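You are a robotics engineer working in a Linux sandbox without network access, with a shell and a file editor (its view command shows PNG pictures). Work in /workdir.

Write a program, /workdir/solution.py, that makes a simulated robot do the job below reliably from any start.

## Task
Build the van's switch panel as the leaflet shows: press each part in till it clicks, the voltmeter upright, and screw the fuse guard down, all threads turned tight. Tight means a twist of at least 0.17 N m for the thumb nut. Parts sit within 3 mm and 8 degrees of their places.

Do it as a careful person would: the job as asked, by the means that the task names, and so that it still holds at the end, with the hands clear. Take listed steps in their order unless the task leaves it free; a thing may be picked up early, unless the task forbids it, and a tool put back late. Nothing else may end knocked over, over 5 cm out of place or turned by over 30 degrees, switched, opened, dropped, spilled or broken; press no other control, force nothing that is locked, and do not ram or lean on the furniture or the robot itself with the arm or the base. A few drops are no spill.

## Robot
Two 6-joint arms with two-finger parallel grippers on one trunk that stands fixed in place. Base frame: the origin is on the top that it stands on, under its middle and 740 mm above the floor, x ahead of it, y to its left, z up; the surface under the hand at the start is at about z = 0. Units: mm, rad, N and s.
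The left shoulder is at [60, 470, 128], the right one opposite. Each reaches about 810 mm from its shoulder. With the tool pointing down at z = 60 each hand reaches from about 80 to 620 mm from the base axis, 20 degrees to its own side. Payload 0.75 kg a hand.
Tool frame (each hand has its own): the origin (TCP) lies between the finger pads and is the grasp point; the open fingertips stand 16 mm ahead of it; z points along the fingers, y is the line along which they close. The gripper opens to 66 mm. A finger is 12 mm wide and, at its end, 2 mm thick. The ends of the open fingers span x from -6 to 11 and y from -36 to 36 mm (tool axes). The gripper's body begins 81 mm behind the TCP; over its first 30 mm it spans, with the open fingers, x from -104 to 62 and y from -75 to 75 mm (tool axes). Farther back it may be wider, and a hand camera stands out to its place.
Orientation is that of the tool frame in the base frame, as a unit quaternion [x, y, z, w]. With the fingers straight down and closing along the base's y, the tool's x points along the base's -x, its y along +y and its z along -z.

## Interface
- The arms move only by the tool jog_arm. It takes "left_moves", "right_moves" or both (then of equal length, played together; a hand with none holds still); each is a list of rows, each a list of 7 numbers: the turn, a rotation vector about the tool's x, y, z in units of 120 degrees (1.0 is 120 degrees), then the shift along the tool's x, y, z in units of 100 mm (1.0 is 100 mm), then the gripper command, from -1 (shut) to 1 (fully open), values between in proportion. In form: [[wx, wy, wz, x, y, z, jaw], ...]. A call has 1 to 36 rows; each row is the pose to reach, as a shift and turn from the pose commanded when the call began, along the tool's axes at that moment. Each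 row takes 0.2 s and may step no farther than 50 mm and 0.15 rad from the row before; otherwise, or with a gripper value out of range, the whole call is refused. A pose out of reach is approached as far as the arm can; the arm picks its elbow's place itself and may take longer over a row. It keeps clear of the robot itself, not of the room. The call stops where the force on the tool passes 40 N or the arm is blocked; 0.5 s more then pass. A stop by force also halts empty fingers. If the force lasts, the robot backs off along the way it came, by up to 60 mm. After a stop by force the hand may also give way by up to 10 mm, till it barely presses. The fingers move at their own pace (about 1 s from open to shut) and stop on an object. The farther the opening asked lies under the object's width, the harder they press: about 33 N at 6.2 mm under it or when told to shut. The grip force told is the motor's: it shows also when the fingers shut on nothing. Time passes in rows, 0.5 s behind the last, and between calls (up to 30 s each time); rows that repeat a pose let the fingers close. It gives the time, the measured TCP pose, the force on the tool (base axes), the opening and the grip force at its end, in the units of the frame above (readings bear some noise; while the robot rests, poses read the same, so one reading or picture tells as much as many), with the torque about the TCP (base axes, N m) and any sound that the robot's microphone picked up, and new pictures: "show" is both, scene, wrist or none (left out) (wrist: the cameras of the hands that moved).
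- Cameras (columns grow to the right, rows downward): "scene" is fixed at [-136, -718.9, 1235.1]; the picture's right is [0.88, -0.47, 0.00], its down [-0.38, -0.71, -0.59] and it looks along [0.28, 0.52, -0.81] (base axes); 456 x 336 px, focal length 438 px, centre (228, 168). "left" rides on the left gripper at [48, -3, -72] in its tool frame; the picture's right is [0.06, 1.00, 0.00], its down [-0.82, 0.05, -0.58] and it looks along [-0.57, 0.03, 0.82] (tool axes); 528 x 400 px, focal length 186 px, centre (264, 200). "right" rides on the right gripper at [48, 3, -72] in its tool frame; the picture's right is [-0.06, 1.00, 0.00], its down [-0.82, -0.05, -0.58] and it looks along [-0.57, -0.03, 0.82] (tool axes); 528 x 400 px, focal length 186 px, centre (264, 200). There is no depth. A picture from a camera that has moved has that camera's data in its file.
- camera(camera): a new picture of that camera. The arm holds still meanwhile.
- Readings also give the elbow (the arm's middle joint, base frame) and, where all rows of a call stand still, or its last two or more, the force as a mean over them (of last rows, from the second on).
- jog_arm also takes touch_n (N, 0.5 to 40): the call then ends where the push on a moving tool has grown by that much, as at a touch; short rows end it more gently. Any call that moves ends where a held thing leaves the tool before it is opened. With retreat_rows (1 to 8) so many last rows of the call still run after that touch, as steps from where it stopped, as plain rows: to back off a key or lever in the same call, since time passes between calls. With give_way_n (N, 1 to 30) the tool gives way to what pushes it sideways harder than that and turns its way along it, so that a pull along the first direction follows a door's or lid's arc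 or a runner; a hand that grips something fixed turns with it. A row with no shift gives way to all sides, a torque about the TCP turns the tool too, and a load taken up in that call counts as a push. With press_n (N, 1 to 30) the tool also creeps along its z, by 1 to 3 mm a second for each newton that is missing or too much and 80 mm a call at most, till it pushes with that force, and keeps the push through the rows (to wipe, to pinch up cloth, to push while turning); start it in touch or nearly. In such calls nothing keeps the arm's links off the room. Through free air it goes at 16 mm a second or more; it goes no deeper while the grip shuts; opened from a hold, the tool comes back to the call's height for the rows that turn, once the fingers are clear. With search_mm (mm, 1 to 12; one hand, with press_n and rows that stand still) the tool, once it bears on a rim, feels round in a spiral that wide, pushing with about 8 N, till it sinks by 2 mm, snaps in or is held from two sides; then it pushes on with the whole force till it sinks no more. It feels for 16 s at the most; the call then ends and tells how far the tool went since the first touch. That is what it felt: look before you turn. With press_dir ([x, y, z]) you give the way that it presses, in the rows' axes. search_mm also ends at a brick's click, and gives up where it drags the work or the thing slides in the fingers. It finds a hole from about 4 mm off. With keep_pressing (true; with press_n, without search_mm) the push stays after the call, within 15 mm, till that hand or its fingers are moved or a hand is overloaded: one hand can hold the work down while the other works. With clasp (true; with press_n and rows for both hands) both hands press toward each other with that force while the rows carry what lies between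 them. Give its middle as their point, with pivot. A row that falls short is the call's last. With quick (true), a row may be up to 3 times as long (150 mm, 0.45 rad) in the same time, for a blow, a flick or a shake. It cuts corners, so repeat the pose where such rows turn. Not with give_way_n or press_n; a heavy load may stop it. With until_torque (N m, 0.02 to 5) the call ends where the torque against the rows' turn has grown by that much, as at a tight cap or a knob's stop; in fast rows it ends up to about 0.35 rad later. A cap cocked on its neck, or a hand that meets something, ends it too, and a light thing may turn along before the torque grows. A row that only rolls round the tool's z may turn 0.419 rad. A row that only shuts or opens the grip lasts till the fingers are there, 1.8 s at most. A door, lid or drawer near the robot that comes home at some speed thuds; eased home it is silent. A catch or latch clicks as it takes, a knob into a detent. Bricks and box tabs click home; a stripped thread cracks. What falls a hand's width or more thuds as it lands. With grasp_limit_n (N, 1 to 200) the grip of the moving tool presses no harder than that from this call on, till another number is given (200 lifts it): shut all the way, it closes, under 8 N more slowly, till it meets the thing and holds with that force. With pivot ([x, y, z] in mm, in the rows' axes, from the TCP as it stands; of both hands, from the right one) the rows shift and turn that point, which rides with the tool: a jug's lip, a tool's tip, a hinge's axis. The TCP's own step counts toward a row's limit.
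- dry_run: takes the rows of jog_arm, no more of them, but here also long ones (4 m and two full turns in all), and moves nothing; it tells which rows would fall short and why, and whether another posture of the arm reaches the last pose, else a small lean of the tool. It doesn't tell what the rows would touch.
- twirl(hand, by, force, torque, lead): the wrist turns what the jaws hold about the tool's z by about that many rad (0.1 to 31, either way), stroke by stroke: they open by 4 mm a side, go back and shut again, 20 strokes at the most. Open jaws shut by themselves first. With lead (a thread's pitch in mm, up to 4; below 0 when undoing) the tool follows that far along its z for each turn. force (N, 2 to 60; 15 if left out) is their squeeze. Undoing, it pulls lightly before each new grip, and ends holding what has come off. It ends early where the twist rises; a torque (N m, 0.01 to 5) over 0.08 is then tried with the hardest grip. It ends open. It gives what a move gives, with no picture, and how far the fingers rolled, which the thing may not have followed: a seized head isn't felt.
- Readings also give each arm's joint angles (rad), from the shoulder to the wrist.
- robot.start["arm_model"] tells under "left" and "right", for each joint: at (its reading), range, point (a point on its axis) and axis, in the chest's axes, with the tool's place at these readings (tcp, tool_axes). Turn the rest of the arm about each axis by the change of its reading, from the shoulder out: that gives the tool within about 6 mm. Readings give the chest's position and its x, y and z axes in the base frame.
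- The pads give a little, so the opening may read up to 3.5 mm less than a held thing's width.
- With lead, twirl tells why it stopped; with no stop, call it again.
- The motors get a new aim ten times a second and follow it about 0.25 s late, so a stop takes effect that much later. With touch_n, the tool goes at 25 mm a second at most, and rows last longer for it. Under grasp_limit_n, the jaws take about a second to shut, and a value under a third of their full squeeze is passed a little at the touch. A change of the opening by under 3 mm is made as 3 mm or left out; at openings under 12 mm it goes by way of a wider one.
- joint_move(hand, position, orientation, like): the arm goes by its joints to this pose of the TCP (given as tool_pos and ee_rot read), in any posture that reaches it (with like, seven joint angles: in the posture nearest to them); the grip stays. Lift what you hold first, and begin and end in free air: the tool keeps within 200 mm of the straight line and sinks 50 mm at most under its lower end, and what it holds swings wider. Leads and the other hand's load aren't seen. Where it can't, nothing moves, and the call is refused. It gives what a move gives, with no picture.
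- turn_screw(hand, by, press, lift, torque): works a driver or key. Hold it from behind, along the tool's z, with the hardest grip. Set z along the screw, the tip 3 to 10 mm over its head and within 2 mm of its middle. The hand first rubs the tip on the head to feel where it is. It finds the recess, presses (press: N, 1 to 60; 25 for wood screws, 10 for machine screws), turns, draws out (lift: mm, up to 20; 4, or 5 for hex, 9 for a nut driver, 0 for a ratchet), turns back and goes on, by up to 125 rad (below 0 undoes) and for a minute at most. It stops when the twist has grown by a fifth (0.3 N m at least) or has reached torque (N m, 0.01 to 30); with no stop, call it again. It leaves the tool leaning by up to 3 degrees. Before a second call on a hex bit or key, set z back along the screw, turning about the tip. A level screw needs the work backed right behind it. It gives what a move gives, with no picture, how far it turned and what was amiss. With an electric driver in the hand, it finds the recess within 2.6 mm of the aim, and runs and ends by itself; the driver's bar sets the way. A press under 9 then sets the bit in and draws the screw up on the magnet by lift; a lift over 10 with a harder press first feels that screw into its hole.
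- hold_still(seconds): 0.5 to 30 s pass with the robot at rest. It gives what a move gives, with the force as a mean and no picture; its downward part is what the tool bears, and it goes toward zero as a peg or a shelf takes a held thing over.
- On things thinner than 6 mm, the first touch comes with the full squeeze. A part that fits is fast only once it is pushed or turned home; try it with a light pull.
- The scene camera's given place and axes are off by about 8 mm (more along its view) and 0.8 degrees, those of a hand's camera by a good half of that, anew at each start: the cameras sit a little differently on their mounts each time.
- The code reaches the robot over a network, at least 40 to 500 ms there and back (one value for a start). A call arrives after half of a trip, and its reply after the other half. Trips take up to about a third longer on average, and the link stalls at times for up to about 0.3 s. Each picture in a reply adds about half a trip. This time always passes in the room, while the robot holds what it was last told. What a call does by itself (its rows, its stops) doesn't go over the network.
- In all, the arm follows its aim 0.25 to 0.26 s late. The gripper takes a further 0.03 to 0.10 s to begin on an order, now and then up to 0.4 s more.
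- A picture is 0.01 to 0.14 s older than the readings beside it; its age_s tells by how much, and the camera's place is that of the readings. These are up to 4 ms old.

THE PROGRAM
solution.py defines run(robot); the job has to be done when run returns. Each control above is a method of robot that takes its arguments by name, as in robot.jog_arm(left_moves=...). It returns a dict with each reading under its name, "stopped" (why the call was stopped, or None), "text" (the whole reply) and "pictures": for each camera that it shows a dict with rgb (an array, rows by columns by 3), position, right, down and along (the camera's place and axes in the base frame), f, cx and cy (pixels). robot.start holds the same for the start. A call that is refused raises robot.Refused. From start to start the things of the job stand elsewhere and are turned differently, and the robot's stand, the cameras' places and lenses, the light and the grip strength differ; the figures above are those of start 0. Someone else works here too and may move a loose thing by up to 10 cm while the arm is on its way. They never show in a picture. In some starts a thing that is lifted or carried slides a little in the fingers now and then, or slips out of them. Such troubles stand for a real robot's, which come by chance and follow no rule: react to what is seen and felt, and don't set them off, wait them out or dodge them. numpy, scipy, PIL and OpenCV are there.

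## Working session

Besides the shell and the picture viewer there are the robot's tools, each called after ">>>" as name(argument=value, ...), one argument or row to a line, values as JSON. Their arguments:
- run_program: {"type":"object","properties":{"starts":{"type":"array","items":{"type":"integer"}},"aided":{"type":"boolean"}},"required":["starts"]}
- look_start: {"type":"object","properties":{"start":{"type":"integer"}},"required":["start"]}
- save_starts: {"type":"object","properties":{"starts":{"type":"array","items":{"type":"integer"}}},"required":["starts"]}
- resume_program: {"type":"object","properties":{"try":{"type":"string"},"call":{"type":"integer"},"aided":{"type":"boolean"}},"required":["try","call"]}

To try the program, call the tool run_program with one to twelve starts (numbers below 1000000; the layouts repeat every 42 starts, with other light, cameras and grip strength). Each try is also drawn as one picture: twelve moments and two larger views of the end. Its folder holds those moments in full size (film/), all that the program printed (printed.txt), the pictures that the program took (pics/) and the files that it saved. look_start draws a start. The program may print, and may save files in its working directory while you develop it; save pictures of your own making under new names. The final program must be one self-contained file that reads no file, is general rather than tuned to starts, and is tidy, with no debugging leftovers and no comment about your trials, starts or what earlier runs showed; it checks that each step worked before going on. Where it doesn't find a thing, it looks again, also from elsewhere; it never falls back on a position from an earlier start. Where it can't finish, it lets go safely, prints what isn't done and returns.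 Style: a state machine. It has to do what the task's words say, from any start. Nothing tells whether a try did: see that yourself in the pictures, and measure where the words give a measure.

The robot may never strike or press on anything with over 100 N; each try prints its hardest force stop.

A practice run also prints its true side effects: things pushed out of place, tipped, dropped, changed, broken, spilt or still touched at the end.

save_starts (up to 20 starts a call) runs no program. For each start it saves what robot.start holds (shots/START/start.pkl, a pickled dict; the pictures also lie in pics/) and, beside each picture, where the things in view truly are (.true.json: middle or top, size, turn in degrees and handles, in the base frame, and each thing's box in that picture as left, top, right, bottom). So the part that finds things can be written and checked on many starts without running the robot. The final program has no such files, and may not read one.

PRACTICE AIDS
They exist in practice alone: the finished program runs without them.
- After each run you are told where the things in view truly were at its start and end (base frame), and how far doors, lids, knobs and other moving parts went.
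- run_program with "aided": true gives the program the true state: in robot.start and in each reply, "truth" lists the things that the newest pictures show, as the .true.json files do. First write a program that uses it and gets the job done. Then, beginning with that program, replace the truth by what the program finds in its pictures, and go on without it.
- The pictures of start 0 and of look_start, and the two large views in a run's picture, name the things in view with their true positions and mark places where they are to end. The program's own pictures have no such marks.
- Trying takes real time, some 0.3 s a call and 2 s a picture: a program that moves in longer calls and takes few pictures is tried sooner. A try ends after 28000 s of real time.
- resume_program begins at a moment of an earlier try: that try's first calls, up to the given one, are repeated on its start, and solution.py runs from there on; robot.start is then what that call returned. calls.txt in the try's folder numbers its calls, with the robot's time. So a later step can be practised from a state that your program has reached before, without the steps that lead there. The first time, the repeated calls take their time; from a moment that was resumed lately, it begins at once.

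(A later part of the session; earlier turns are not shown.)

```bash
cd /workdir && cat src/f_arm.py
```

```text
# ----------------------------------------------------------------------------------------------
# One arm: calibration and motion
# ----------------------------------------------------------------------------------------------

ROW_TURN, ROW_SHIFT, ROWS_PER_CALL = np.radians(120), 100.0, 36
FRICTION_LAG = np.radians([0.27, 0.11, 0.47, 0.15, 0.10, 0.34])
LOAD_LAG = np.radians([0.0, 0.07, 0.0, 0.0, 0.0, 0.0])
SAG = np.radians([0.0, 0.143, 0.14, 0.8, 0.6, 0.0])
STIFFNESS = np.array([150, 210, 215, 45, 58, 15])
CONSOLE_AHEAD, CROSSING_HEIGHT, PARK = 340.0, 52.0, (-110, 400, 230)
STROKE = 5.5
ERROR_SPREAD = np.r_[np.radians([8, 0.7, 0.7, 3, 2]), np.radians([0.6, 0.6, 4]), 5, 5, 5, 200, 200, 5]
SIGHT_NOISE = np.diag(np.r_[np.radians([0.07] * 3), 0.2, 0.2, 0.2] ** 2)


def read_pose(reply, name):
    return pose(Rotation.from_quat(reply[name + "_ee_rot"]).as_matrix(), reply[name + "_tool_pos"])


class Arm:
    """Turns poses in the bench frame into the robot's rows, and its readings back into poses."""

    def __init__(self, robot, name, sounds):
        self.robot, self.name, self.sounds = robot, name, sounds
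        self.side = 1 if name == "left" else -1
        self.linkage = Linkage(name, robot.start)
        picture = robot.start["pictures"][name]
        camera = pose(np.array([picture["right"], picture["down"], picture["along"]]).T, picture["position"])
        self.given_mount = nudge(difference(read_pose(robot.start, name), camera))
        self.offsets = np.zeros(6)
        self.mount_error = np.zeros(6)
        self.base = np.array([-CONSOLE_AHEAD, 0, 0])
        self.sightings = []
        self.jaw = 1.0
        self.trim = np.zeros(6)
        self.load = np.zeros((0, 4))
        self.take_readings(robot.start)
        self.aim = self.joints - self.sag(self.joints)

    # -- what the arm knows of itself

    def take_readings(self, reply):
        self.reply = reply
        self.joints = self.linkage.sharpened(np.delete(reply[self.name + "_joint angles"], 2), read_pose(reply, self.name))
        self.opening = reply[self.name + "_opening"]
        self.force, self.moment = np.array(reply[self.name + "_ft_force"]), np.array(reply[self.name + "_moment"])
        self.sounds += str(reply.get("heard", "")).split()

    def tool_at(self, q):
        return shift(*self.base) @ self.linkage.tool(q + self.offsets)

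    @property
    def tool(self):
        return self.tool_at(self.joints)

    @property
    def tips(self):
        return carry(self.tool, (PAD_MIDDLE, 0, FINGERTIP))

    @property
    def twist(self):
        """The torque that resists a roll of the hand."""
        return float(-self.moment @ self.tool[:3, 2])

    def mount(self):
        return self.given_mount @ nudge(self.mount_error)

    def posture(self, tool, opening=FULL_OPENING):
        """The joint angles for a tool pose, with the wrist bent the usual way; None if out of range."""
        for q in self.linkage.solutions(shift(*-self.base) @ tool)[:1]:
            q = wrap(q - self.offsets)
            if self.linkage.room(q) > 0.06 and q[4] > 0.25 and not self.linkage.too_near_foot(q, opening):
                return q
        return None

    def parked(self):
        return self.posture(shift(*np.multiply(PARK, (1, self.side, 1))) @ DOWN)

    def posture_near(self, tool, q):
        found = self.linkage.nearest(shift(*-self.base) @ tool, q + self.offsets)
        return None if found is None else found - self.offsets

    def calibrate(self):
        """Fits the joints' offsets, the camera's mount and the arm's place to all sightings."""
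        start = np.r_[self.offsets[:5], self.mount_error, self.base]
        expected = np.r_[np.zeros(11), self.base[:2], 0]
        weights = [np.linalg.inv(np.linalg.cholesky(spread + SIGHT_NOISE)) for _, _, spread in self.sightings]

        def misfit(values):
            self.offsets = np.r_[values[:5], self.offsets[5]]
            self.mount_error, self.base = values[5:11], values[11:]
            mount = self.mount()
            errors = [weight @ difference(camera, self.tool_at(q) @ mount)
                      for (q, camera, _), weight in zip(self.sightings, weights)]
            return np.r_[np.ravel(errors), (values - expected) / ERROR_SPREAD]

        best = least_squares(misfit, start, x_scale=ERROR_SPREAD, loss="soft_l1", f_scale=2.0)
        return float(np.sqrt(np.mean(misfit(best.x) ** 2)))

    def sight(self, view, reach):
        found = sight_marks(view, FACE_MARKS, view.camera, view.free, reach)
        if found is not None:
            self.sightings.append((view.joints, *found))
        return found is not None

    def find_finger_roll(self, views):
        """Sets the last joint's offset so that the fingertips in the pictures lie along the tool's y."""
        blend = copy.copy(views[0])
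        blend.rgb = np.mean([view.rgb for view in views], axis=0)
        found = sight_marks(blend, finger_marks(blend.opening), self.mount(), np.ones_like(blend.free), 10)
        if found is None:
            raise Setback(f"the {self.name} camera does not show the fingers where they belong")
        tips = np.array([(PAD_MIDDLE, side * blend.opening / 2, FINGERTIP) for side in (-1, 1)])
        eye, rays = self.mount()[:3, 3], carry(inverse(found[0]), tips) @ self.mount()[:3, :3].T
        tips = eye + rays * (FINGERTIP - eye[2]) / rays[:, 2:]
        roll = heading(tips[1] - tips[0]) - np.pi / 2
        self.offsets[5] += self.linkage.sense * roll
        self.mount_error = difference(self.given_mount, turn(2, -roll) @ self.mount())

    def pause(self, seconds):
        self.take_readings(self.robot.hold_still(seconds=seconds))

    def look(self):
        return View(self.robot.camera(camera=self.name)["pictures"][self.name], self)

    # -- rows

    def sag(self, q):
        return SAG * self.linkage.weight_torques(q)

    def lag(self, q):
        return FRICTION_LAG + LOAD_LAG * abs(self.linkage.weight_torques(q))

    def aims(self, path):
        """Aims that lead a path by what friction and weight will hold the joints back."""
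        q, aims = self.joints, []
        lead = np.clip(self.aim - self.trim + self.sag(q) - q, -self.lag(q), self.lag(q))
        for target in path:
            lag = self.lag(target)
            lead = np.clip(lead + 40 * (target - q), -lag, lag)
            aims.append(target + lead - self.sag(target) + self.trim)
            q = target
        return aims

    def send(self, aims, look=False, row_turn=0.135, **options):
        """Plays aims as rows, one to a row or more where a row would be too long; gives a picture if asked."""
        queue = []
        for last, aim in itertools.pairwise([self.aim, *aims]):
            step = difference(self.linkage.tool(last), self.linkage.tool(aim))
            count = int(max(length(step[:3]) / row_turn, length(step[3:]) / 45)) + 1
            queue += [last + (aim - last) * (i + 1) / count for i in range(count)]
        while queue:
            now, queue = queue[:ROWS_PER_CALL], queue[ROWS_PER_CALL:]
            start = self.linkage.tool(self.aim)
            steps = [difference(start, self.linkage.tool(aim)) for aim in now]
            rows = [np.r_[step[:3] / ROW_TURN, step[3:] / ROW_SHIFT, self.jaw].round(9).tolist() for step in steps]
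            show = "wrist" if look and not queue else "none"
            self.take_readings(self.robot.jog_arm(**{self.name + "_moves": rows}, show=show, **options))
            self.aim = now[-1]
            #dev dev.short(self)
            if self.reply["stopped"]:
                self.infer_aim()
                if "until_torque" in options:
                    return None
                raise Setback(f"the {self.name} arm was stopped: {self.reply['stopped']}")
            if "out of reach" in self.reply["text"] and abs(self.joints - self.aim).max() > 0.05:
                self.reset_aim()
                raise Setback(f"the {self.name} arm fell short of its aim")
        return View(self.reply["pictures"][self.name], self) if look else None

    def follow(self, path, look=False):
        """Goes through joint postures and comes to rest in the last."""
        aims = self.aims(path)
        return self.send(aims + aims[-1:] * (2 if look else 1), look)

    def swing(self, start, end):
        """The postures on the way by the joints."""
        count = int(np.abs(end - start).max() / 0.1) + 2
        return [start + (end - start) * t for t in (1 - np.cos(np.linspace(0, np.pi, count + 3)[1:])) / 2]

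    def line(self, q, end, step=12.0):
        """The postures on the straight way from a posture to a tool pose; None if there is none."""
        start = self.tool_at(q)
        way = difference(start, end)
        count = int(max(length(way[3:]) / step, length(way[:3]) / 0.1)) + 1
        path = []
        for i in range(count):
            following = self.posture_near(start @ nudge(way * (i + 1) / count), q)
            if following is None or self.linkage.room(following) < 0.03 or np.abs(following - q).max() > 0.35:
                return None
            q = following
            path.append(q)
        return path

    def slack(self, scene, q, opening=None, enough=20.0, laden=True):
        """The least gap between the scene and the forearm, the hand and what it holds."""
        frames = [shift(*self.base) @ frame for frame in self.linkage.frames(q + self.offsets)]
        fingers = finger_pair(self.opening if opening is None else opening)
        forearm = np.array([(x, 0, 0, 50) for x in range(0, 300, 50)])
        groups = (moved(frames[-1], np.vstack([fingers, self.load]) if laden else fingers),
                  moved(frames[-1], BODY_BALLS), moved(frames[2], forearm))
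        return min(scene.slack(group, enough) for group in groups)

    def lowest(self, q):
        """The height of the lowest point of the fingers and of what they hold."""
        return moved(self.tool_at(q), np.vstack([finger_pair(self.opening), self.load]))[:, 2].min()

    def raised(self, q, height):
        """A posture with the hand higher up: straight above, or else by the shoulder alone."""
        above = self.posture_near(shift(0, 0, height) @ self.tool_at(q), q)
        if above is not None and self.linkage.room(above) > 0.03 and above[4] > 0.2:
            return above
        return q - (0, height / 500, 0, 0, 0, 0)

    def travel(self, scene, goal, look=False):
        """Goes to a posture by the joints, with the hand raised and led round as far as the way needs it."""
        ends = [(self.tool_at(q)[:2, 3], self.slack(scene, q) - 2) for q in (self.joints, goal)]

        def room(q):
            """The room that a posture has, and the room that is wanted: less near an end that is cramped."""
            here = self.tool_at(q)[:2, 3]
            return self.slack(scene, q), min(14, *(slack + 0.2 * max(length(here - spot) - 25, 0) for spot, slack in ends))

        ways = []
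        far = length((self.tool_at(goal) - self.tool)[:3, 3]) > 40
        for detour, height in itertools.product(([], [self.parked()]), (0, 40, 80, 130, 200)):
            first, last = (self.raised(q, max(height, far * (CROSSING_HEIGHT - self.lowest(q)))) for q in (self.joints, goal))
            stops = [self.joints, first, *detour, last, goal]
            path = [q for start, end in itertools.pairwise(stops) if np.abs(end - start).max() > 0.01
                    for q in self.swing(start, end)] + [goal]
            slacks, wanted = np.transpose([room(start + (end - start) * t)
                                           for start, end in itertools.pairwise([self.joints] + path) for t in (0.5, 1)])
            if (slacks >= np.minimum(wanted, 3)).all():
                ways.append(((slacks - wanted).min(), path))
            if (slacks >= wanted).all():
                break
        if not ways:
            raise Setback(f"the {self.name} arm finds no free way")
        _, path = max(ways, key=lambda way: way[0])
        self.trim = np.zeros(6)
        return self.follow(path, look)

    def glide(self, end, step=12.0):
        path = self.line(self.joints, end, step)
        if path is None:
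            raise Setback(f"the {self.name} arm cannot go straight there")
        self.follow(path)

    def withdraw(self, way):
        """Moves the hand off by a shift in the bench frame, or else upwards, and sets its aim right."""
        path = self.line(self.joints, shift(*way) @ self.tool, 6)
        self.follow(path or self.swing(self.joints, self.raised(self.joints, length(way))))
        self.reset_aim()

    def miss(self, tool):
        """How far the fingertips are from where a tool pose would have them."""
        tips = [(PAD_MIDDLE, y, z) for y in (-15, 15) for z in (5, 30)]
        return float(np.linalg.norm(carry(tool, tips) - carry(self.tool, tips), axis=1).max())

    def settle(self, tool, within=0.7, tries=4):
        """Corrects the aim, in free air, until the tool has come to a pose that it was sent to."""
        target = self.posture_near(tool, self.joints)
        for _ in range(tries):
            if self.miss(tool) < within:
                break
            self.trim = np.clip(self.trim + 0.8 * (target - self.joints), -0.03, 0.03)
            self.follow([target])

    def relax(self):
        """Aims at where the tool is, so that it neither creeps nor strains against anything."""
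        self.trim = np.zeros(6)
        self.send([self.joints - self.sag(self.joints)])

    def open_to(self, opening):
        """Sets the opening for the rows to come."""
        self.jaw = float(np.clip(2 * opening / FULL_OPENING - 1, -1, 1))

    def set_jaw(self, opening):
        self.open_to(opening)
        self.send([self.aim] * 2)

    def reset_aim(self, q=None):
        """Sets the aim in free air, to a posture or to stay put, by the one call that takes an absolute pose."""
        q = self.joints - self.sag(self.joints) if q is None else q
        tool = self.linkage.tool(q)
        self.take_readings(self.robot.joint_move(
            hand=self.name, position=tool[:3, 3].tolist(), like=np.insert(q, 2, 0).tolist(),
            orientation=Rotation.from_matrix(tool[:3, :3]).as_quat().tolist()))
        self.aim, self.trim = q, np.zeros(6)

    # -- in touch with things

    def give(self, q, point, force):
        """How far beyond a posture the soft joints must aim for a point of the hand to push with a force."""
        points, axes, _ = self.linkage.axes(q + self.offsets)
        return np.cross(axes, point - self.base - points) @ force / 1000 / STIFFNESS

    def lower(self, tool, heights):
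        """Lowers the tool through some heights over a pose until it bears; gives the height reached."""
        for wanted in heights:
            self.glide(shift(0, 0, wanted) @ tool, 2.5)
            height = (self.tool - tool)[2, 3]
            #dev log('lower', round(wanted, 1), (self.tool - tool)[:3, 3], self.force)
            if height > wanted + 1.8:
                break
        return height

    def comes_free(self):
        """Pulls lightly upwards; tells whether the hand, with what it holds, follows."""
        start = self.tool
        self.glide(shift(0, 0, 3.5) @ start, 2)
        #dev log('pull', (self.tool - start)[:3, 3], self.force)
        return (self.tool - start)[2, 3] > 2.1

    def push(self, tools, point, forces):
        """Goes through tool poses, one to a row, while a point of the hand pushes down with some forces."""
        path = [self.joints]
        for tool in tools:
            path.append(self.posture_near(tool, path[-1]))
            if path[-1] is None:
                raise Setback(f"the {self.name} arm cannot push there")
        self.send([aim + self.give(q, point, (0, 0, -force))
                   for aim, q, force in zip(self.aims(path[1:]), path[1:], np.broadcast_to(forces, len(tools)))])

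    def roll(self, angle, step=0.4, **options):
        """Rolls the hand about the tool's z by the last joint alone."""
        count = int(abs(angle) / step) + 1
        aims = [self.aim + np.eye(6)[5] * self.linkage.sense * angle * (i + 1) / count for i in range(count)]
        self.send(aims, row_turn=0.41, **options)

    def spare_roll(self, tool):
        """By how much the hand can roll back from a pose, to have a whole stroke ahead of it."""
        return self.linkage.sense * wrap(self.posture_near(tool, self.joints)[5]) + STROKE / 2

    def wrench(self, wanted):
        """Rolls on in small steps until a twist resists the hand; gives the most that did over two steps."""
        twists, most = [0.0], 0.0
        while len(twists) < 13 and most < wanted:
            self.roll(0.05)
            twists.append(self.twist)
            most = max(most, np.mean(twists[-2:]))
        #dev log('wrench', np.round(twists[1:], 2), self.force, self.opening)
        return most

    def infer_aim(self):
        """Takes the aim from the readings, after a call that has stopped or has moved it by itself."""
        self.aim = self.joints
        if "commanded pose is now the measured one" not in self.reply["text"]:
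            #dev log('AIM UNKNOWN', self.reply['stopped'])
            self.aim = self.joints - self.sag(self.joints) - self.give(self.joints, self.tool[:3, 3], self.force)

    def feel_in(self, radius, force):
        """Presses straight down and feels round until what the hand holds has found its way in."""
        lower = self.posture_near(shift(0, 0, -1) @ self.tool, self.joints)
        down = unit(difference(self.linkage.tool(self.joints), self.linkage.tool(lower))[3:])
        rows = {self.name + "_moves": [[0] * 6 + [self.jaw]] * 2}
        self.take_readings(self.robot.jog_arm(**rows, press_n=force, press_dir=down.tolist(), search_mm=radius))
        self.infer_aim()
```

```bash
cd /workdir && cat src/a_base.py src/b_kit.py
```

```text
"""Builds the van's switch panel with two arms and their hand cameras.

All places are in the bench frame: its origin lies on the bench under the middle of the
console, x points away from the robot, y to its left, z up. Each arm learns where it stands in
that frame, and how far its joints and its camera are off, by looking at the console.
Lengths are in mm, angles in rad unless a name or a call says degrees.
"""
import copy
import itertools
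from collections import Counter
from dataclasses import dataclass, field, replace
from functools import cache, cached_property

import cv2
import numpy as np
from scipy.linalg import block_diag
from scipy.ndimage import gaussian_filter1d
from scipy.optimize import least_squares
from scipy.spatial import ConvexHull
from scipy.spatial.transform import Rotation


class Setback(Exception):
    """A step did not work out; the state machine decides what to do next."""


# ----------------------------------------------------------------------------------------------
# Poses, as 4 x 4 matrices
# ----------------------------------------------------------------------------------------------

def pose(axes=np.eye(3), place=(0, 0, 0)):
    result = np.eye(4)
    result[:3, :3] = axes
    result[:3, 3] = place
    return result


def shift(x, y, z):
    return pose(place=(x, y, z))


def spin(vector):
    return cv2.Rodrigues(np.array(vector, float))[0]


def spin_vector(axes):
    return Rotation.from_matrix(axes[:3, :3]).as_rotvec()


def turn(axis, angle):
    """The pose that is turned by an angle about the coordinate axis 0, 1 or 2."""
    result = np.eye(4)
    i, j = (axis + 1) % 3, (axis + 2) % 3
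    result[i, i] = result[j, j] = np.cos(angle)
    result[j, i] = np.sin(angle)
    result[i, j] = -result[j, i]
    return result


def turn_deg(axis, degrees):
    return turn(axis, np.radians(degrees))


def nudge(step):
    """The pose of a rotation vector followed by a shift."""
    return pose(spin(step[:3]), step[3:6])


def difference(start, end):
    """The step that nudges one pose into another, in the axes of the first."""
    step = inverse(start) @ end
    return np.r_[spin_vector(step), step[:3, 3]]


def inverse(frame):
    return pose(frame[:3, :3].T, -frame[:3, :3].T @ frame[:3, 3])


def carry(frame, points):
    return np.asarray(points) @ frame[:3, :3].T + frame[:3, 3]


def unit(vectors):
    vectors = np.asarray(vectors, float)
    return vectors / np.maximum(np.linalg.norm(vectors, axis=-1, keepdims=True), 1e-12)


def length(vector):
    return float(np.linalg.norm(vector))


def wrap(angle, period=2 * np.pi):
    return (angle + period / 2) % period - period / 2


def heading(vector):
    return np.arctan2(vector[1], vector[0])


def lean(vector):
    """The angle in degrees between a unit vector and straight up."""
    return np.degrees(np.arccos(np.clip(vector[2], -1, 1)))


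DOWN = turn_deg(1, 180)


# ----------------------------------------------------------------------------------------------
# Arm kinematics
# ----------------------------------------------------------------------------------------------

UPPER_ARM, ELBOW_SET, FOREARM, HAND_LENGTH = 300.0, 60.0, 300.0, 199.7
FLANGE = turn_deg(1, 90)
FULL_OPENING, FINGERTIP, PAD_MIDDLE = 66.0, 16.0, 3.0
FINGER_BOX = np.array([(x, y, -47) for x in (-32, 0, 32) for y in (0, 17, 35)] + [(-3, 3, 16), (9, 3, 16)])


class Linkage:
    """One arm's six joints, as its motors read them, in the robot's base frame."""

    def __init__(self, name, start):
        model = start["arm_model"][name]
        self.shoulder = np.add(start["chest position"], model["point"][1])
        self.sense = np.sign(model["axis"][0][2])
        self.low, self.high = np.delete(model["range"], 2, axis=0).T

    def frames(self, q):
        waist = shift(*self.shoulder) @ turn(2, self.sense * q[0])
        upper = waist @ turn(1, q[1])
        elbow = upper @ shift(ELBOW_SET, 0, UPPER_ARM) @ turn(1, q[2] - np.pi / 2)
        wrist = elbow @ shift(FOREARM, 0, 0) @ turn(0, self.sense * q[3])
        hand = wrist @ turn(1, q[4])
        tool = hand @ turn(0, self.sense * q[5]) @ shift(HAND_LENGTH, 0, 0) @ FLANGE
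        return waist, upper, elbow, wrist, hand, tool

    def tool(self, q):
        return self.frames(q)[-1]

    def axes(self, q):
        """A point on each joint's axis, the axis itself, and the tool's pose."""
        frames = self.frames(q)
        columns = ((2, self.sense), (1, 1), (1, 1), (0, self.sense), (1, 1), (2, self.sense))
        axes = np.array([frame[:3, i] * sign for frame, (i, sign) in zip(frames, columns)])
        return np.array([frame[:3, 3] for frame in frames]), axes, frames[-1]

    def sharpened(self, q, tool):
        """Joint readings made finer by the reading of the tool's pose."""
        points, axes, own = self.axes(q)
        slopes = np.vstack([axes.T / 7e-4, np.cross(axes, own[:3, 3] - points).T / 0.06, np.eye(6) / 5e-4])
        errors = np.r_[spin_vector(tool @ inverse(own)) / 7e-4, (tool - own)[:3, 3] / 0.06, np.zeros(6)]
        return q + np.linalg.lstsq(slopes, errors, rcond=None)[0]

    def weight_torques(self, q):
        points, axes, tool = self.axes(q)
        weights = (((points[1] + points[2]) / 2, 8.0, 1), ((points[2] + points[3]) / 2, 9.0, 2),
                   (carry(tool, (0, 0, -110)), 9.0, 5))
        torques = np.zeros(6)
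        for centre, weight, last_joint in weights:
            arms = centre - points
            about = (axes[:, 1] * arms[:, 0] - axes[:, 0] * arms[:, 1]) * weight / 1000
            torques[:last_joint + 1] += about[:last_joint + 1]
        return torques

    def solutions(self, tool):
        """The elbow-up joint angles that give a tool pose, whatever the joints' ranges."""
        wrist = carry(tool, (0, 0, -HAND_LENGTH)) - self.shoulder
        out, span, upper = np.hypot(*wrist[:2]), length(wrist), np.hypot(UPPER_ARM, ELBOW_SET)
        if not 60 < span < upper + FOREARM - 0.2:
            return []
        waist = heading(wrist)
        rise = np.arctan2(wrist[2], out) + np.arccos(
            (upper ** 2 + span ** 2 - FOREARM ** 2) / (2 * upper * span))
        shoulder = np.pi / 2 - rise - np.arctan2(ELBOW_SET, UPPER_ARM)
        pitch = -np.arctan2(wrist[2] - upper * np.sin(rise), out - upper * np.cos(rise))
        m = (turn(2, waist) @ turn(1, pitch))[:3, :3].T @ tool[:3, :3] @ FLANGE[:3, :3].T
        return [np.array([self.sense * waist, shoulder, pitch - shoulder + np.pi / 2,
                          self.sense * np.arctan2(s * m[1, 0], -s * m[2, 0]),
                          s * np.arccos(np.clip(m[0, 0], -1, 1)),
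                          self.sense * np.arctan2(s * m[0, 1], s * m[0, 2])]) for s in (1, -1)]

    def nearest(self, tool, q):
        found = [q + wrap(option - q) for option in self.solutions(tool)]
        return min(found, key=lambda option: np.abs(option - q).sum()) if found else None

    def room(self, q):
        """How far the joint nearest to its stop is from it."""
        return float(np.minimum(q - self.low, self.high - q).min())

    def too_near_foot(self, q, opening):
        """Whether the robot would hold the fingers back from the eight-sided foot of their own arm."""
        if q[2] < 2.2:
            return False
        finger = FINGER_BOX + (0, opening / 2, 0)
        x, y, z = (carry(self.tool(q), np.vstack([finger, finger * (1, -1, 1)])) - self.shoulder).T
        return bool(((np.hypot(x, y) < 104 + 8 * abs(np.sin(2 * np.arctan2(y, x)))) & (z < 10)).any())


# ----------------------------------------------------------------------------------------------
# Shapes
# ----------------------------------------------------------------------------------------------

class Solid:
    """A painted box between two corners."""

    def __init__(self, paint, size, heights, at=(0, 0)):
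        half = np.multiply(size, (0.5, 0.5))
        self.paint = paint
        self.low, self.high = np.r_[np.subtract(at, half), heights[0]], np.r_[at + half, heights[1]]
        self.middle, self.half = (self.low + self.high) / 2, (self.high - self.low) / 2

    def corners(self):
        return np.array(list(itertools.product(*zip(self.low, self.high))))

    def hull(self):
        return self.corners()

    def spans(self, eye, rays):
        first, second = (self.low - eye) / rays, (self.high - eye) / rays
        return np.minimum(first, second), np.maximum(first, second)

    def entry(self, eye, rays):
        """How far along each ray the solid begins; infinite where the ray misses it."""
        near, far = self.spans(eye, rays)
        near = np.maximum(np.maximum(near[..., 0], near[..., 1]), near[..., 2])
        far = np.minimum(np.minimum(far[..., 0], far[..., 1]), far[..., 2])
        return np.where((near < far) & (near > 0), near, np.inf)

    def edges(self, eye, spacing):
        """Points on the edges that the eye faces, and the edges' directions."""
        points, directions = [], []
        for axis, signs in itertools.product(range(3), itertools.product((-1, 1), repeat=2)):
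            corner = np.insert(signs, axis, 0)
            if (corner * (eye - self.middle) > self.half).any():
                count = int(2 * self.half[axis] / spacing)
                along = np.eye(3)[axis]
                points.append(self.middle + (corner + np.outer(spread(count), along)) * self.half)
                directions += [along] * count
        return np.vstack(points + [np.zeros((0, 3))]), np.reshape(directions, (-1, 3))


class Drum(Solid):
    """A painted cylinder along z."""

    def hull(self):
        angles = np.pi * spread(36)
        return self.middle + self.half * [(np.cos(a), np.sin(a), end) for a in angles for end in (-1, 1)]

    def spans(self, eye, rays):
        near, far = super().spans(eye, rays)
        x, y = eye[..., 0] - self.middle[0], eye[..., 1] - self.middle[1]
        speed, ahead = rays[..., 0] ** 2 + rays[..., 1] ** 2, -rays[..., 0] * x - rays[..., 1] * y
        chord = np.sqrt(np.maximum(ahead ** 2 - speed * (x ** 2 + y ** 2 - self.half[0] ** 2), 0))
        near[..., 0], far[..., 0] = (ahead - chord) / speed, (ahead + chord) / speed
        return near, far

    def edges(self, eye, spacing):
        offset, radius = eye - self.middle, self.half[0]
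        angles = np.pi * spread(int(2 * np.pi * radius / spacing))
        outward = np.c_[np.cos(angles), np.sin(angles), 0 * angles]
        points, directions = [], []
        for end in (-1, 1):
            faced = outward[(outward @ offset > radius) | (end * offset[2] > self.half[2])]
            points.append(self.middle + radius * faced + (0, 0, end * self.half[2]))
            directions.append(np.cross((0, 0, 1), faced))
        if length(offset[:2]) > radius:
            heights = spread(int(2 * self.half[2] / spacing)) * self.half[2]
            for angle in heading(offset) + np.array([-1, 1]) * np.arccos(radius / length(offset[:2])):
                points.append(self.middle + [(radius * np.cos(angle), radius * np.sin(angle), 0)]
                              + np.outer(heights, (0, 0, 1)))
                directions.append(np.tile((0, 0, 1), (len(heights), 1)))
        return np.vstack(points), np.vstack(directions)


def spread(count):
    """So many evenly spaced values that lie well inside -1 to 1."""
    return (2 * np.arange(count) + 1) / max(count, 1) - 1


def first_hit(solids, eye, rays):
    """The index of the solid that each ray meets first, -1 for none, and how far along it."""
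    rays = np.where(rays == 0, 1e-9, rays)
    entries = np.array([solid.entry(eye, rays) for solid in solids])
    depth = entries.min(0)
    return np.where(np.isfinite(depth), entries.argmin(0), -1), depth


# ----------------------------------------------------------------------------------------------
# The kit
# ----------------------------------------------------------------------------------------------

MAT, RACK, FACE = 9.0, 17.0, 53.0
MAT_SIZE, MAT_AT, RACK_SIZE, RACK_AT = (280.0, 860.0), (-10.0, 0.0), (19.0, 191.0), (0.2, 310.0)
CONSOLE, GUARD = (150.0, 320.0), (205.0, 26.0)
COLUMNS = (108.0, 69.0, 30.0, -9.0)
ROCKER_ROW, FUSE_ROW = 33.9, -46.0
ROCKER_HOLE, ROUND_HOLE = (36.2, 20.8), 28.4
ROUND_HOLES = {"voltmeter": (33.9, -78.0), "charger": (33.9, -130.0), "outlet": (-40.0, -130.0)}
SHAFT, SHAFT_TOP = (-40.0, -85.0), FACE + 13
STUDS, STUD_TOP = ((-46.0, 140.0), (-46.0, -41.0)), FACE + 25


def floor_height(points):
    """The height of the bench, the mat or the console under points, a little inside their rims."""
    height = 0.0
    for size, at, top in ((MAT_SIZE, MAT_AT, MAT), (RACK_SIZE, RACK_AT, RACK), (CONSOLE, (0, 0), FACE)):
        inside = (np.multiply(size, 0.5) - abs(points[..., :2] - at)).min(-1)
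        height = np.where((inside > -1.5) & (points[..., 2] > top - 2) | (inside > 2.5), top, height)
    return height


@dataclass(eq=False)
class Part:
    """A part of the kit. Its own z points up when it is seated, its x along its longer side.

    It meets the console at the height "entry" above its seat, and the fingers bring it down to
    "leeway" above it. The voltmeter's "dial" is the angle from its x to the top of its scale.
    "decoys" are spots where it was sought in vain, "picks" the tool poses that were tried on it.
    """
    name: str
    kind: str
    solids: list
    seat: np.ndarray
    entry: float
    leeway: float
    unseen: tuple = ()
    place: np.ndarray = None
    dial: float = None
    done: bool = False
    tumbled: bool = False
    decoys: list = field(default_factory=list)
    picks: list = field(default_factory=list)

    @property
    def round(self):
        return isinstance(self.solids[0], Drum)

    @property
    def colour(self):
        """The paint by which the part is best told from the others."""
        return next((solid.paint for solid in self.solids if solid.paint not in ("black", "steel", "white", "hole")
                     and solid.half[2] > 0.5), "black")

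    @property
    def half(self):
        return np.max([solid.high for solid in self.solids], axis=0)

    @cached_property
    def hull(self):
        return np.vstack([solid.hull() for solid in (*self.solids, *self.unseen) if solid.half[2] > 0.5])

    @cached_property
    def balls(self):
        """Balls without thickness all over the part's hull."""
        points = np.vstack([self.hull * (t, 1, 1) for t in np.linspace(1, 0, int(self.half[0] / 20) + 1)])
        return np.c_[points, np.zeros(len(points))]

    @cached_property
    def undersides(self):
        """The directions, in the part's frame, that can point down while it rests on level ground."""
        faces = np.unique(ConvexHull(self.hull).equations.round(3), axis=0)
        normals, depths = unit(faces[:, :3]), -faces[:, 3]
        return normals[depths < np.where(normals @ normals.T > 0.85, depths, np.inf).min(1) + 0.01]

    @property
    def halfway(self):
        """The height above its seat under which the part has surely found its way in."""
        return (self.entry + self.leeway) / 2

    @property
    def started(self):
        """Whether the part was last seen standing in its seat, whether or not it is home."""
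        foot = carry(self.place, (0, 0, -self.half[2])) - carry(self.seat, (0, 0, -self.half[2]))
        return length(foot[:2]) < 3 and lean(self.place[:3, 2]) < 26 and foot[2] < self.halfway + 2

    def askew(self, place):
        """By how many degrees a pose turns the voltmeter's scale from upright."""
        return wrap(np.degrees(heading(place[:3, 0])) + self.dial, 360)

    def toppled(self, place):
        """The pose turned on to its nearest underside."""
        down = place[:3, :3] @ self.undersides[(self.undersides @ place[2, :3]).argmin()]
        axis = np.cross(down, (0, 0, -1))
        return pose(spin(unit(axis) * np.arctan2(length(axis), -down[2])) @ place[:3, :3], place[:3, 3])

    def on_level_ground(self, place):
        return np.ptp(floor_height(carry(place, 1.15 * self.hull) + (0, 0, 100))) == 0

    def wobble(self, place):
        """By how many degrees a pose on level ground misses a stable one."""
        return lean(self.toppled(place)[:3, :3] @ place[2, :3]) if self.on_level_ground(place) else 0.0

    def hover(self, places):
        """How far the part's lowest point is above the bench, the mat or the console in each pose."""
        points = self.hull @ places[..., :3, :3].swapaxes(-1, -2) + places[..., None, :3, 3]
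        return (points[..., 2] - floor_height(points)).min(-1)

    def bodies(self, place=None):
        return [(self.place if place is None else place, solid) for solid in (*self.solids, *self.unseen)]


def discs(height, *layers):
    return [Drum(paint, size, (height - 0.1, height + 0.02 * (i + 1))) for i, (paint, size) in enumerate(layers)]


def kit():
    """The parts in the leaflet's order."""
    parts = []
    for colour, y in zip(("yellow", "blue", "green", "red"), COLUMNS):
        solids = [Solid("black", (35.0, 20.2), (-17, 5)), Solid(colour, (43.2, 24), (5, 7.3)),
                  Solid(colour, (36.6, 19.4), (7.3, 16.6))]
        parts.append(Part(colour + " rocker", "rocker", solids, shift(ROCKER_ROW, y, FACE - 5), 22, 11))
    tops = {"voltmeter": [("steel", 33.4), ("white", 31)], "charger": [("teal", 33.4), ("black", 25)],
            "outlet": [("black", 33.4), ("white", 21.3), ("black", 18.2), ("brass", 4)]}
    for name, ((bezel, size), *layers) in tops.items():
        solids = [Drum("black", 27.7, (-17, 6.5)), Drum(bezel, 35.6, (6.5, 15.6)), Drum(bezel, size, (15.6, 16.7))]
        seat = shift(*ROUND_HOLES[name], FACE - 6.5)
        parts.append(Part(name, "module", solids + discs(16.7, *layers), seat, 23.5, 6))
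    solids = [Drum("black", 24, (-8, 7)), Drum("black", 22.6, (7, 8)), Drum("hole", 6, (-8.02, -7.9))]
    parts.append(Part("knob", "knob", solids, shift(*SHAFT, FACE + 10), 11, 4))
    for colour, y in zip(("orange", "red", "brown", "blue"), COLUMNS):
        solids = [Solid(colour, (18.9, 4.9), (-2.7, 9.5)), Solid("print", (7.6, 4.4), (9.4, 9.52))]
        solids += [Solid("steel", (5.3, 0.8), (-9.5, -2.7), (x, 0)) for x in (-4.55, 4.55)]
        seat = shift(FUSE_ROW, y, FACE + 2.7) @ turn_deg(2, 90)
        parts.append(Part(colour + " fuse", "fuse", solids, seat, 6.8, 5.5))
    seat = shift(*np.mean(STUDS, axis=0), FACE + 9) @ turn_deg(2, 90)
    solids = [Solid("clear", GUARD, (8.9, 9))] + [Drum("any", 6.4, (8.9, 9.02), (x, 0)) for x in (-90.5, 90.5)]
    parts.append(Part("guard", "guard", solids, seat, STUD_TOP - FACE, 1, (Solid("any", GUARD, (-9, 8.9)),)))
    for name, stud in zip(("left nut", "right nut"), STUDS):
        solids = [Drum("brass", 25, (-3.5, 6.5)), Drum("brass", 12, (-6.5, -3.5)), *discs(6.5, ("hole", 6))]
        parts.append(Part(name, "nut", solids, shift(*stud, FACE + 24), 7.5, 6))
    return parts


def furniture(robot_foot):
    """All that stands fixed on the bench, as (pose, solid)."""
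    solids = [Solid("table", (740, 1170), (-50, 0), (0, robot_foot[1])),
              Solid("wood", MAT_SIZE, (0, MAT - 0.1), MAT_AT), Solid("mat", MAT_SIZE, (MAT - 0.1, MAT), MAT_AT),
              Solid("wood", CONSOLE, (MAT, FACE - 3)), Solid("white", CONSOLE, (FACE - 3, FACE)),
              Solid("grey", RACK_SIZE, (MAT, RACK), RACK_AT),
              Drum("any", 12, (FACE, FACE + 1.5), SHAFT), Drum("any", 6, (FACE, SHAFT_TOP), SHAFT)]
    solids += [Drum("any", 6, (FACE, STUD_TOP), stud) for stud in STUDS]
    solids += [Solid("grey", (11, 25), (FACE, FACE + 3.3), (FUSE_ROW, y)) for y in COLUMNS]
    solids += [Solid("any", size, (FACE - 1, FACE + 0.1), at)
               for size, at in (((72, 160), (17, 50)), ((50, 90), (26, -104)), ((50, 86), (-48, -108)))]
    solids += [Solid("black", (26, 26), (MAT, MAT + 14), (69 * i, 154 * j)) for i in (-1, 1) for j in (-1, 1)]
    bodies = [(np.eye(4), solid) for solid in solids]
    bodies.append((shift(148, 15, 0) @ turn_deg(1, 30), Solid("any", (140, 500), (0, 320), (70, 0))))
    robot = [Drum("any", 110, (0, 30)), Drum("any", 60, (0, 600))]
    for y in (-470, 470):
        robot += [Drum("any", 200, (0, 20), (60, y)), Drum("any", 134, (0, 160), (60, y)),
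                  Solid("any", (260, 280), (0, 130), (-50, y))]
    return bodies + [(shift(*robot_foot[:2], 0), solid) for solid in robot]
```

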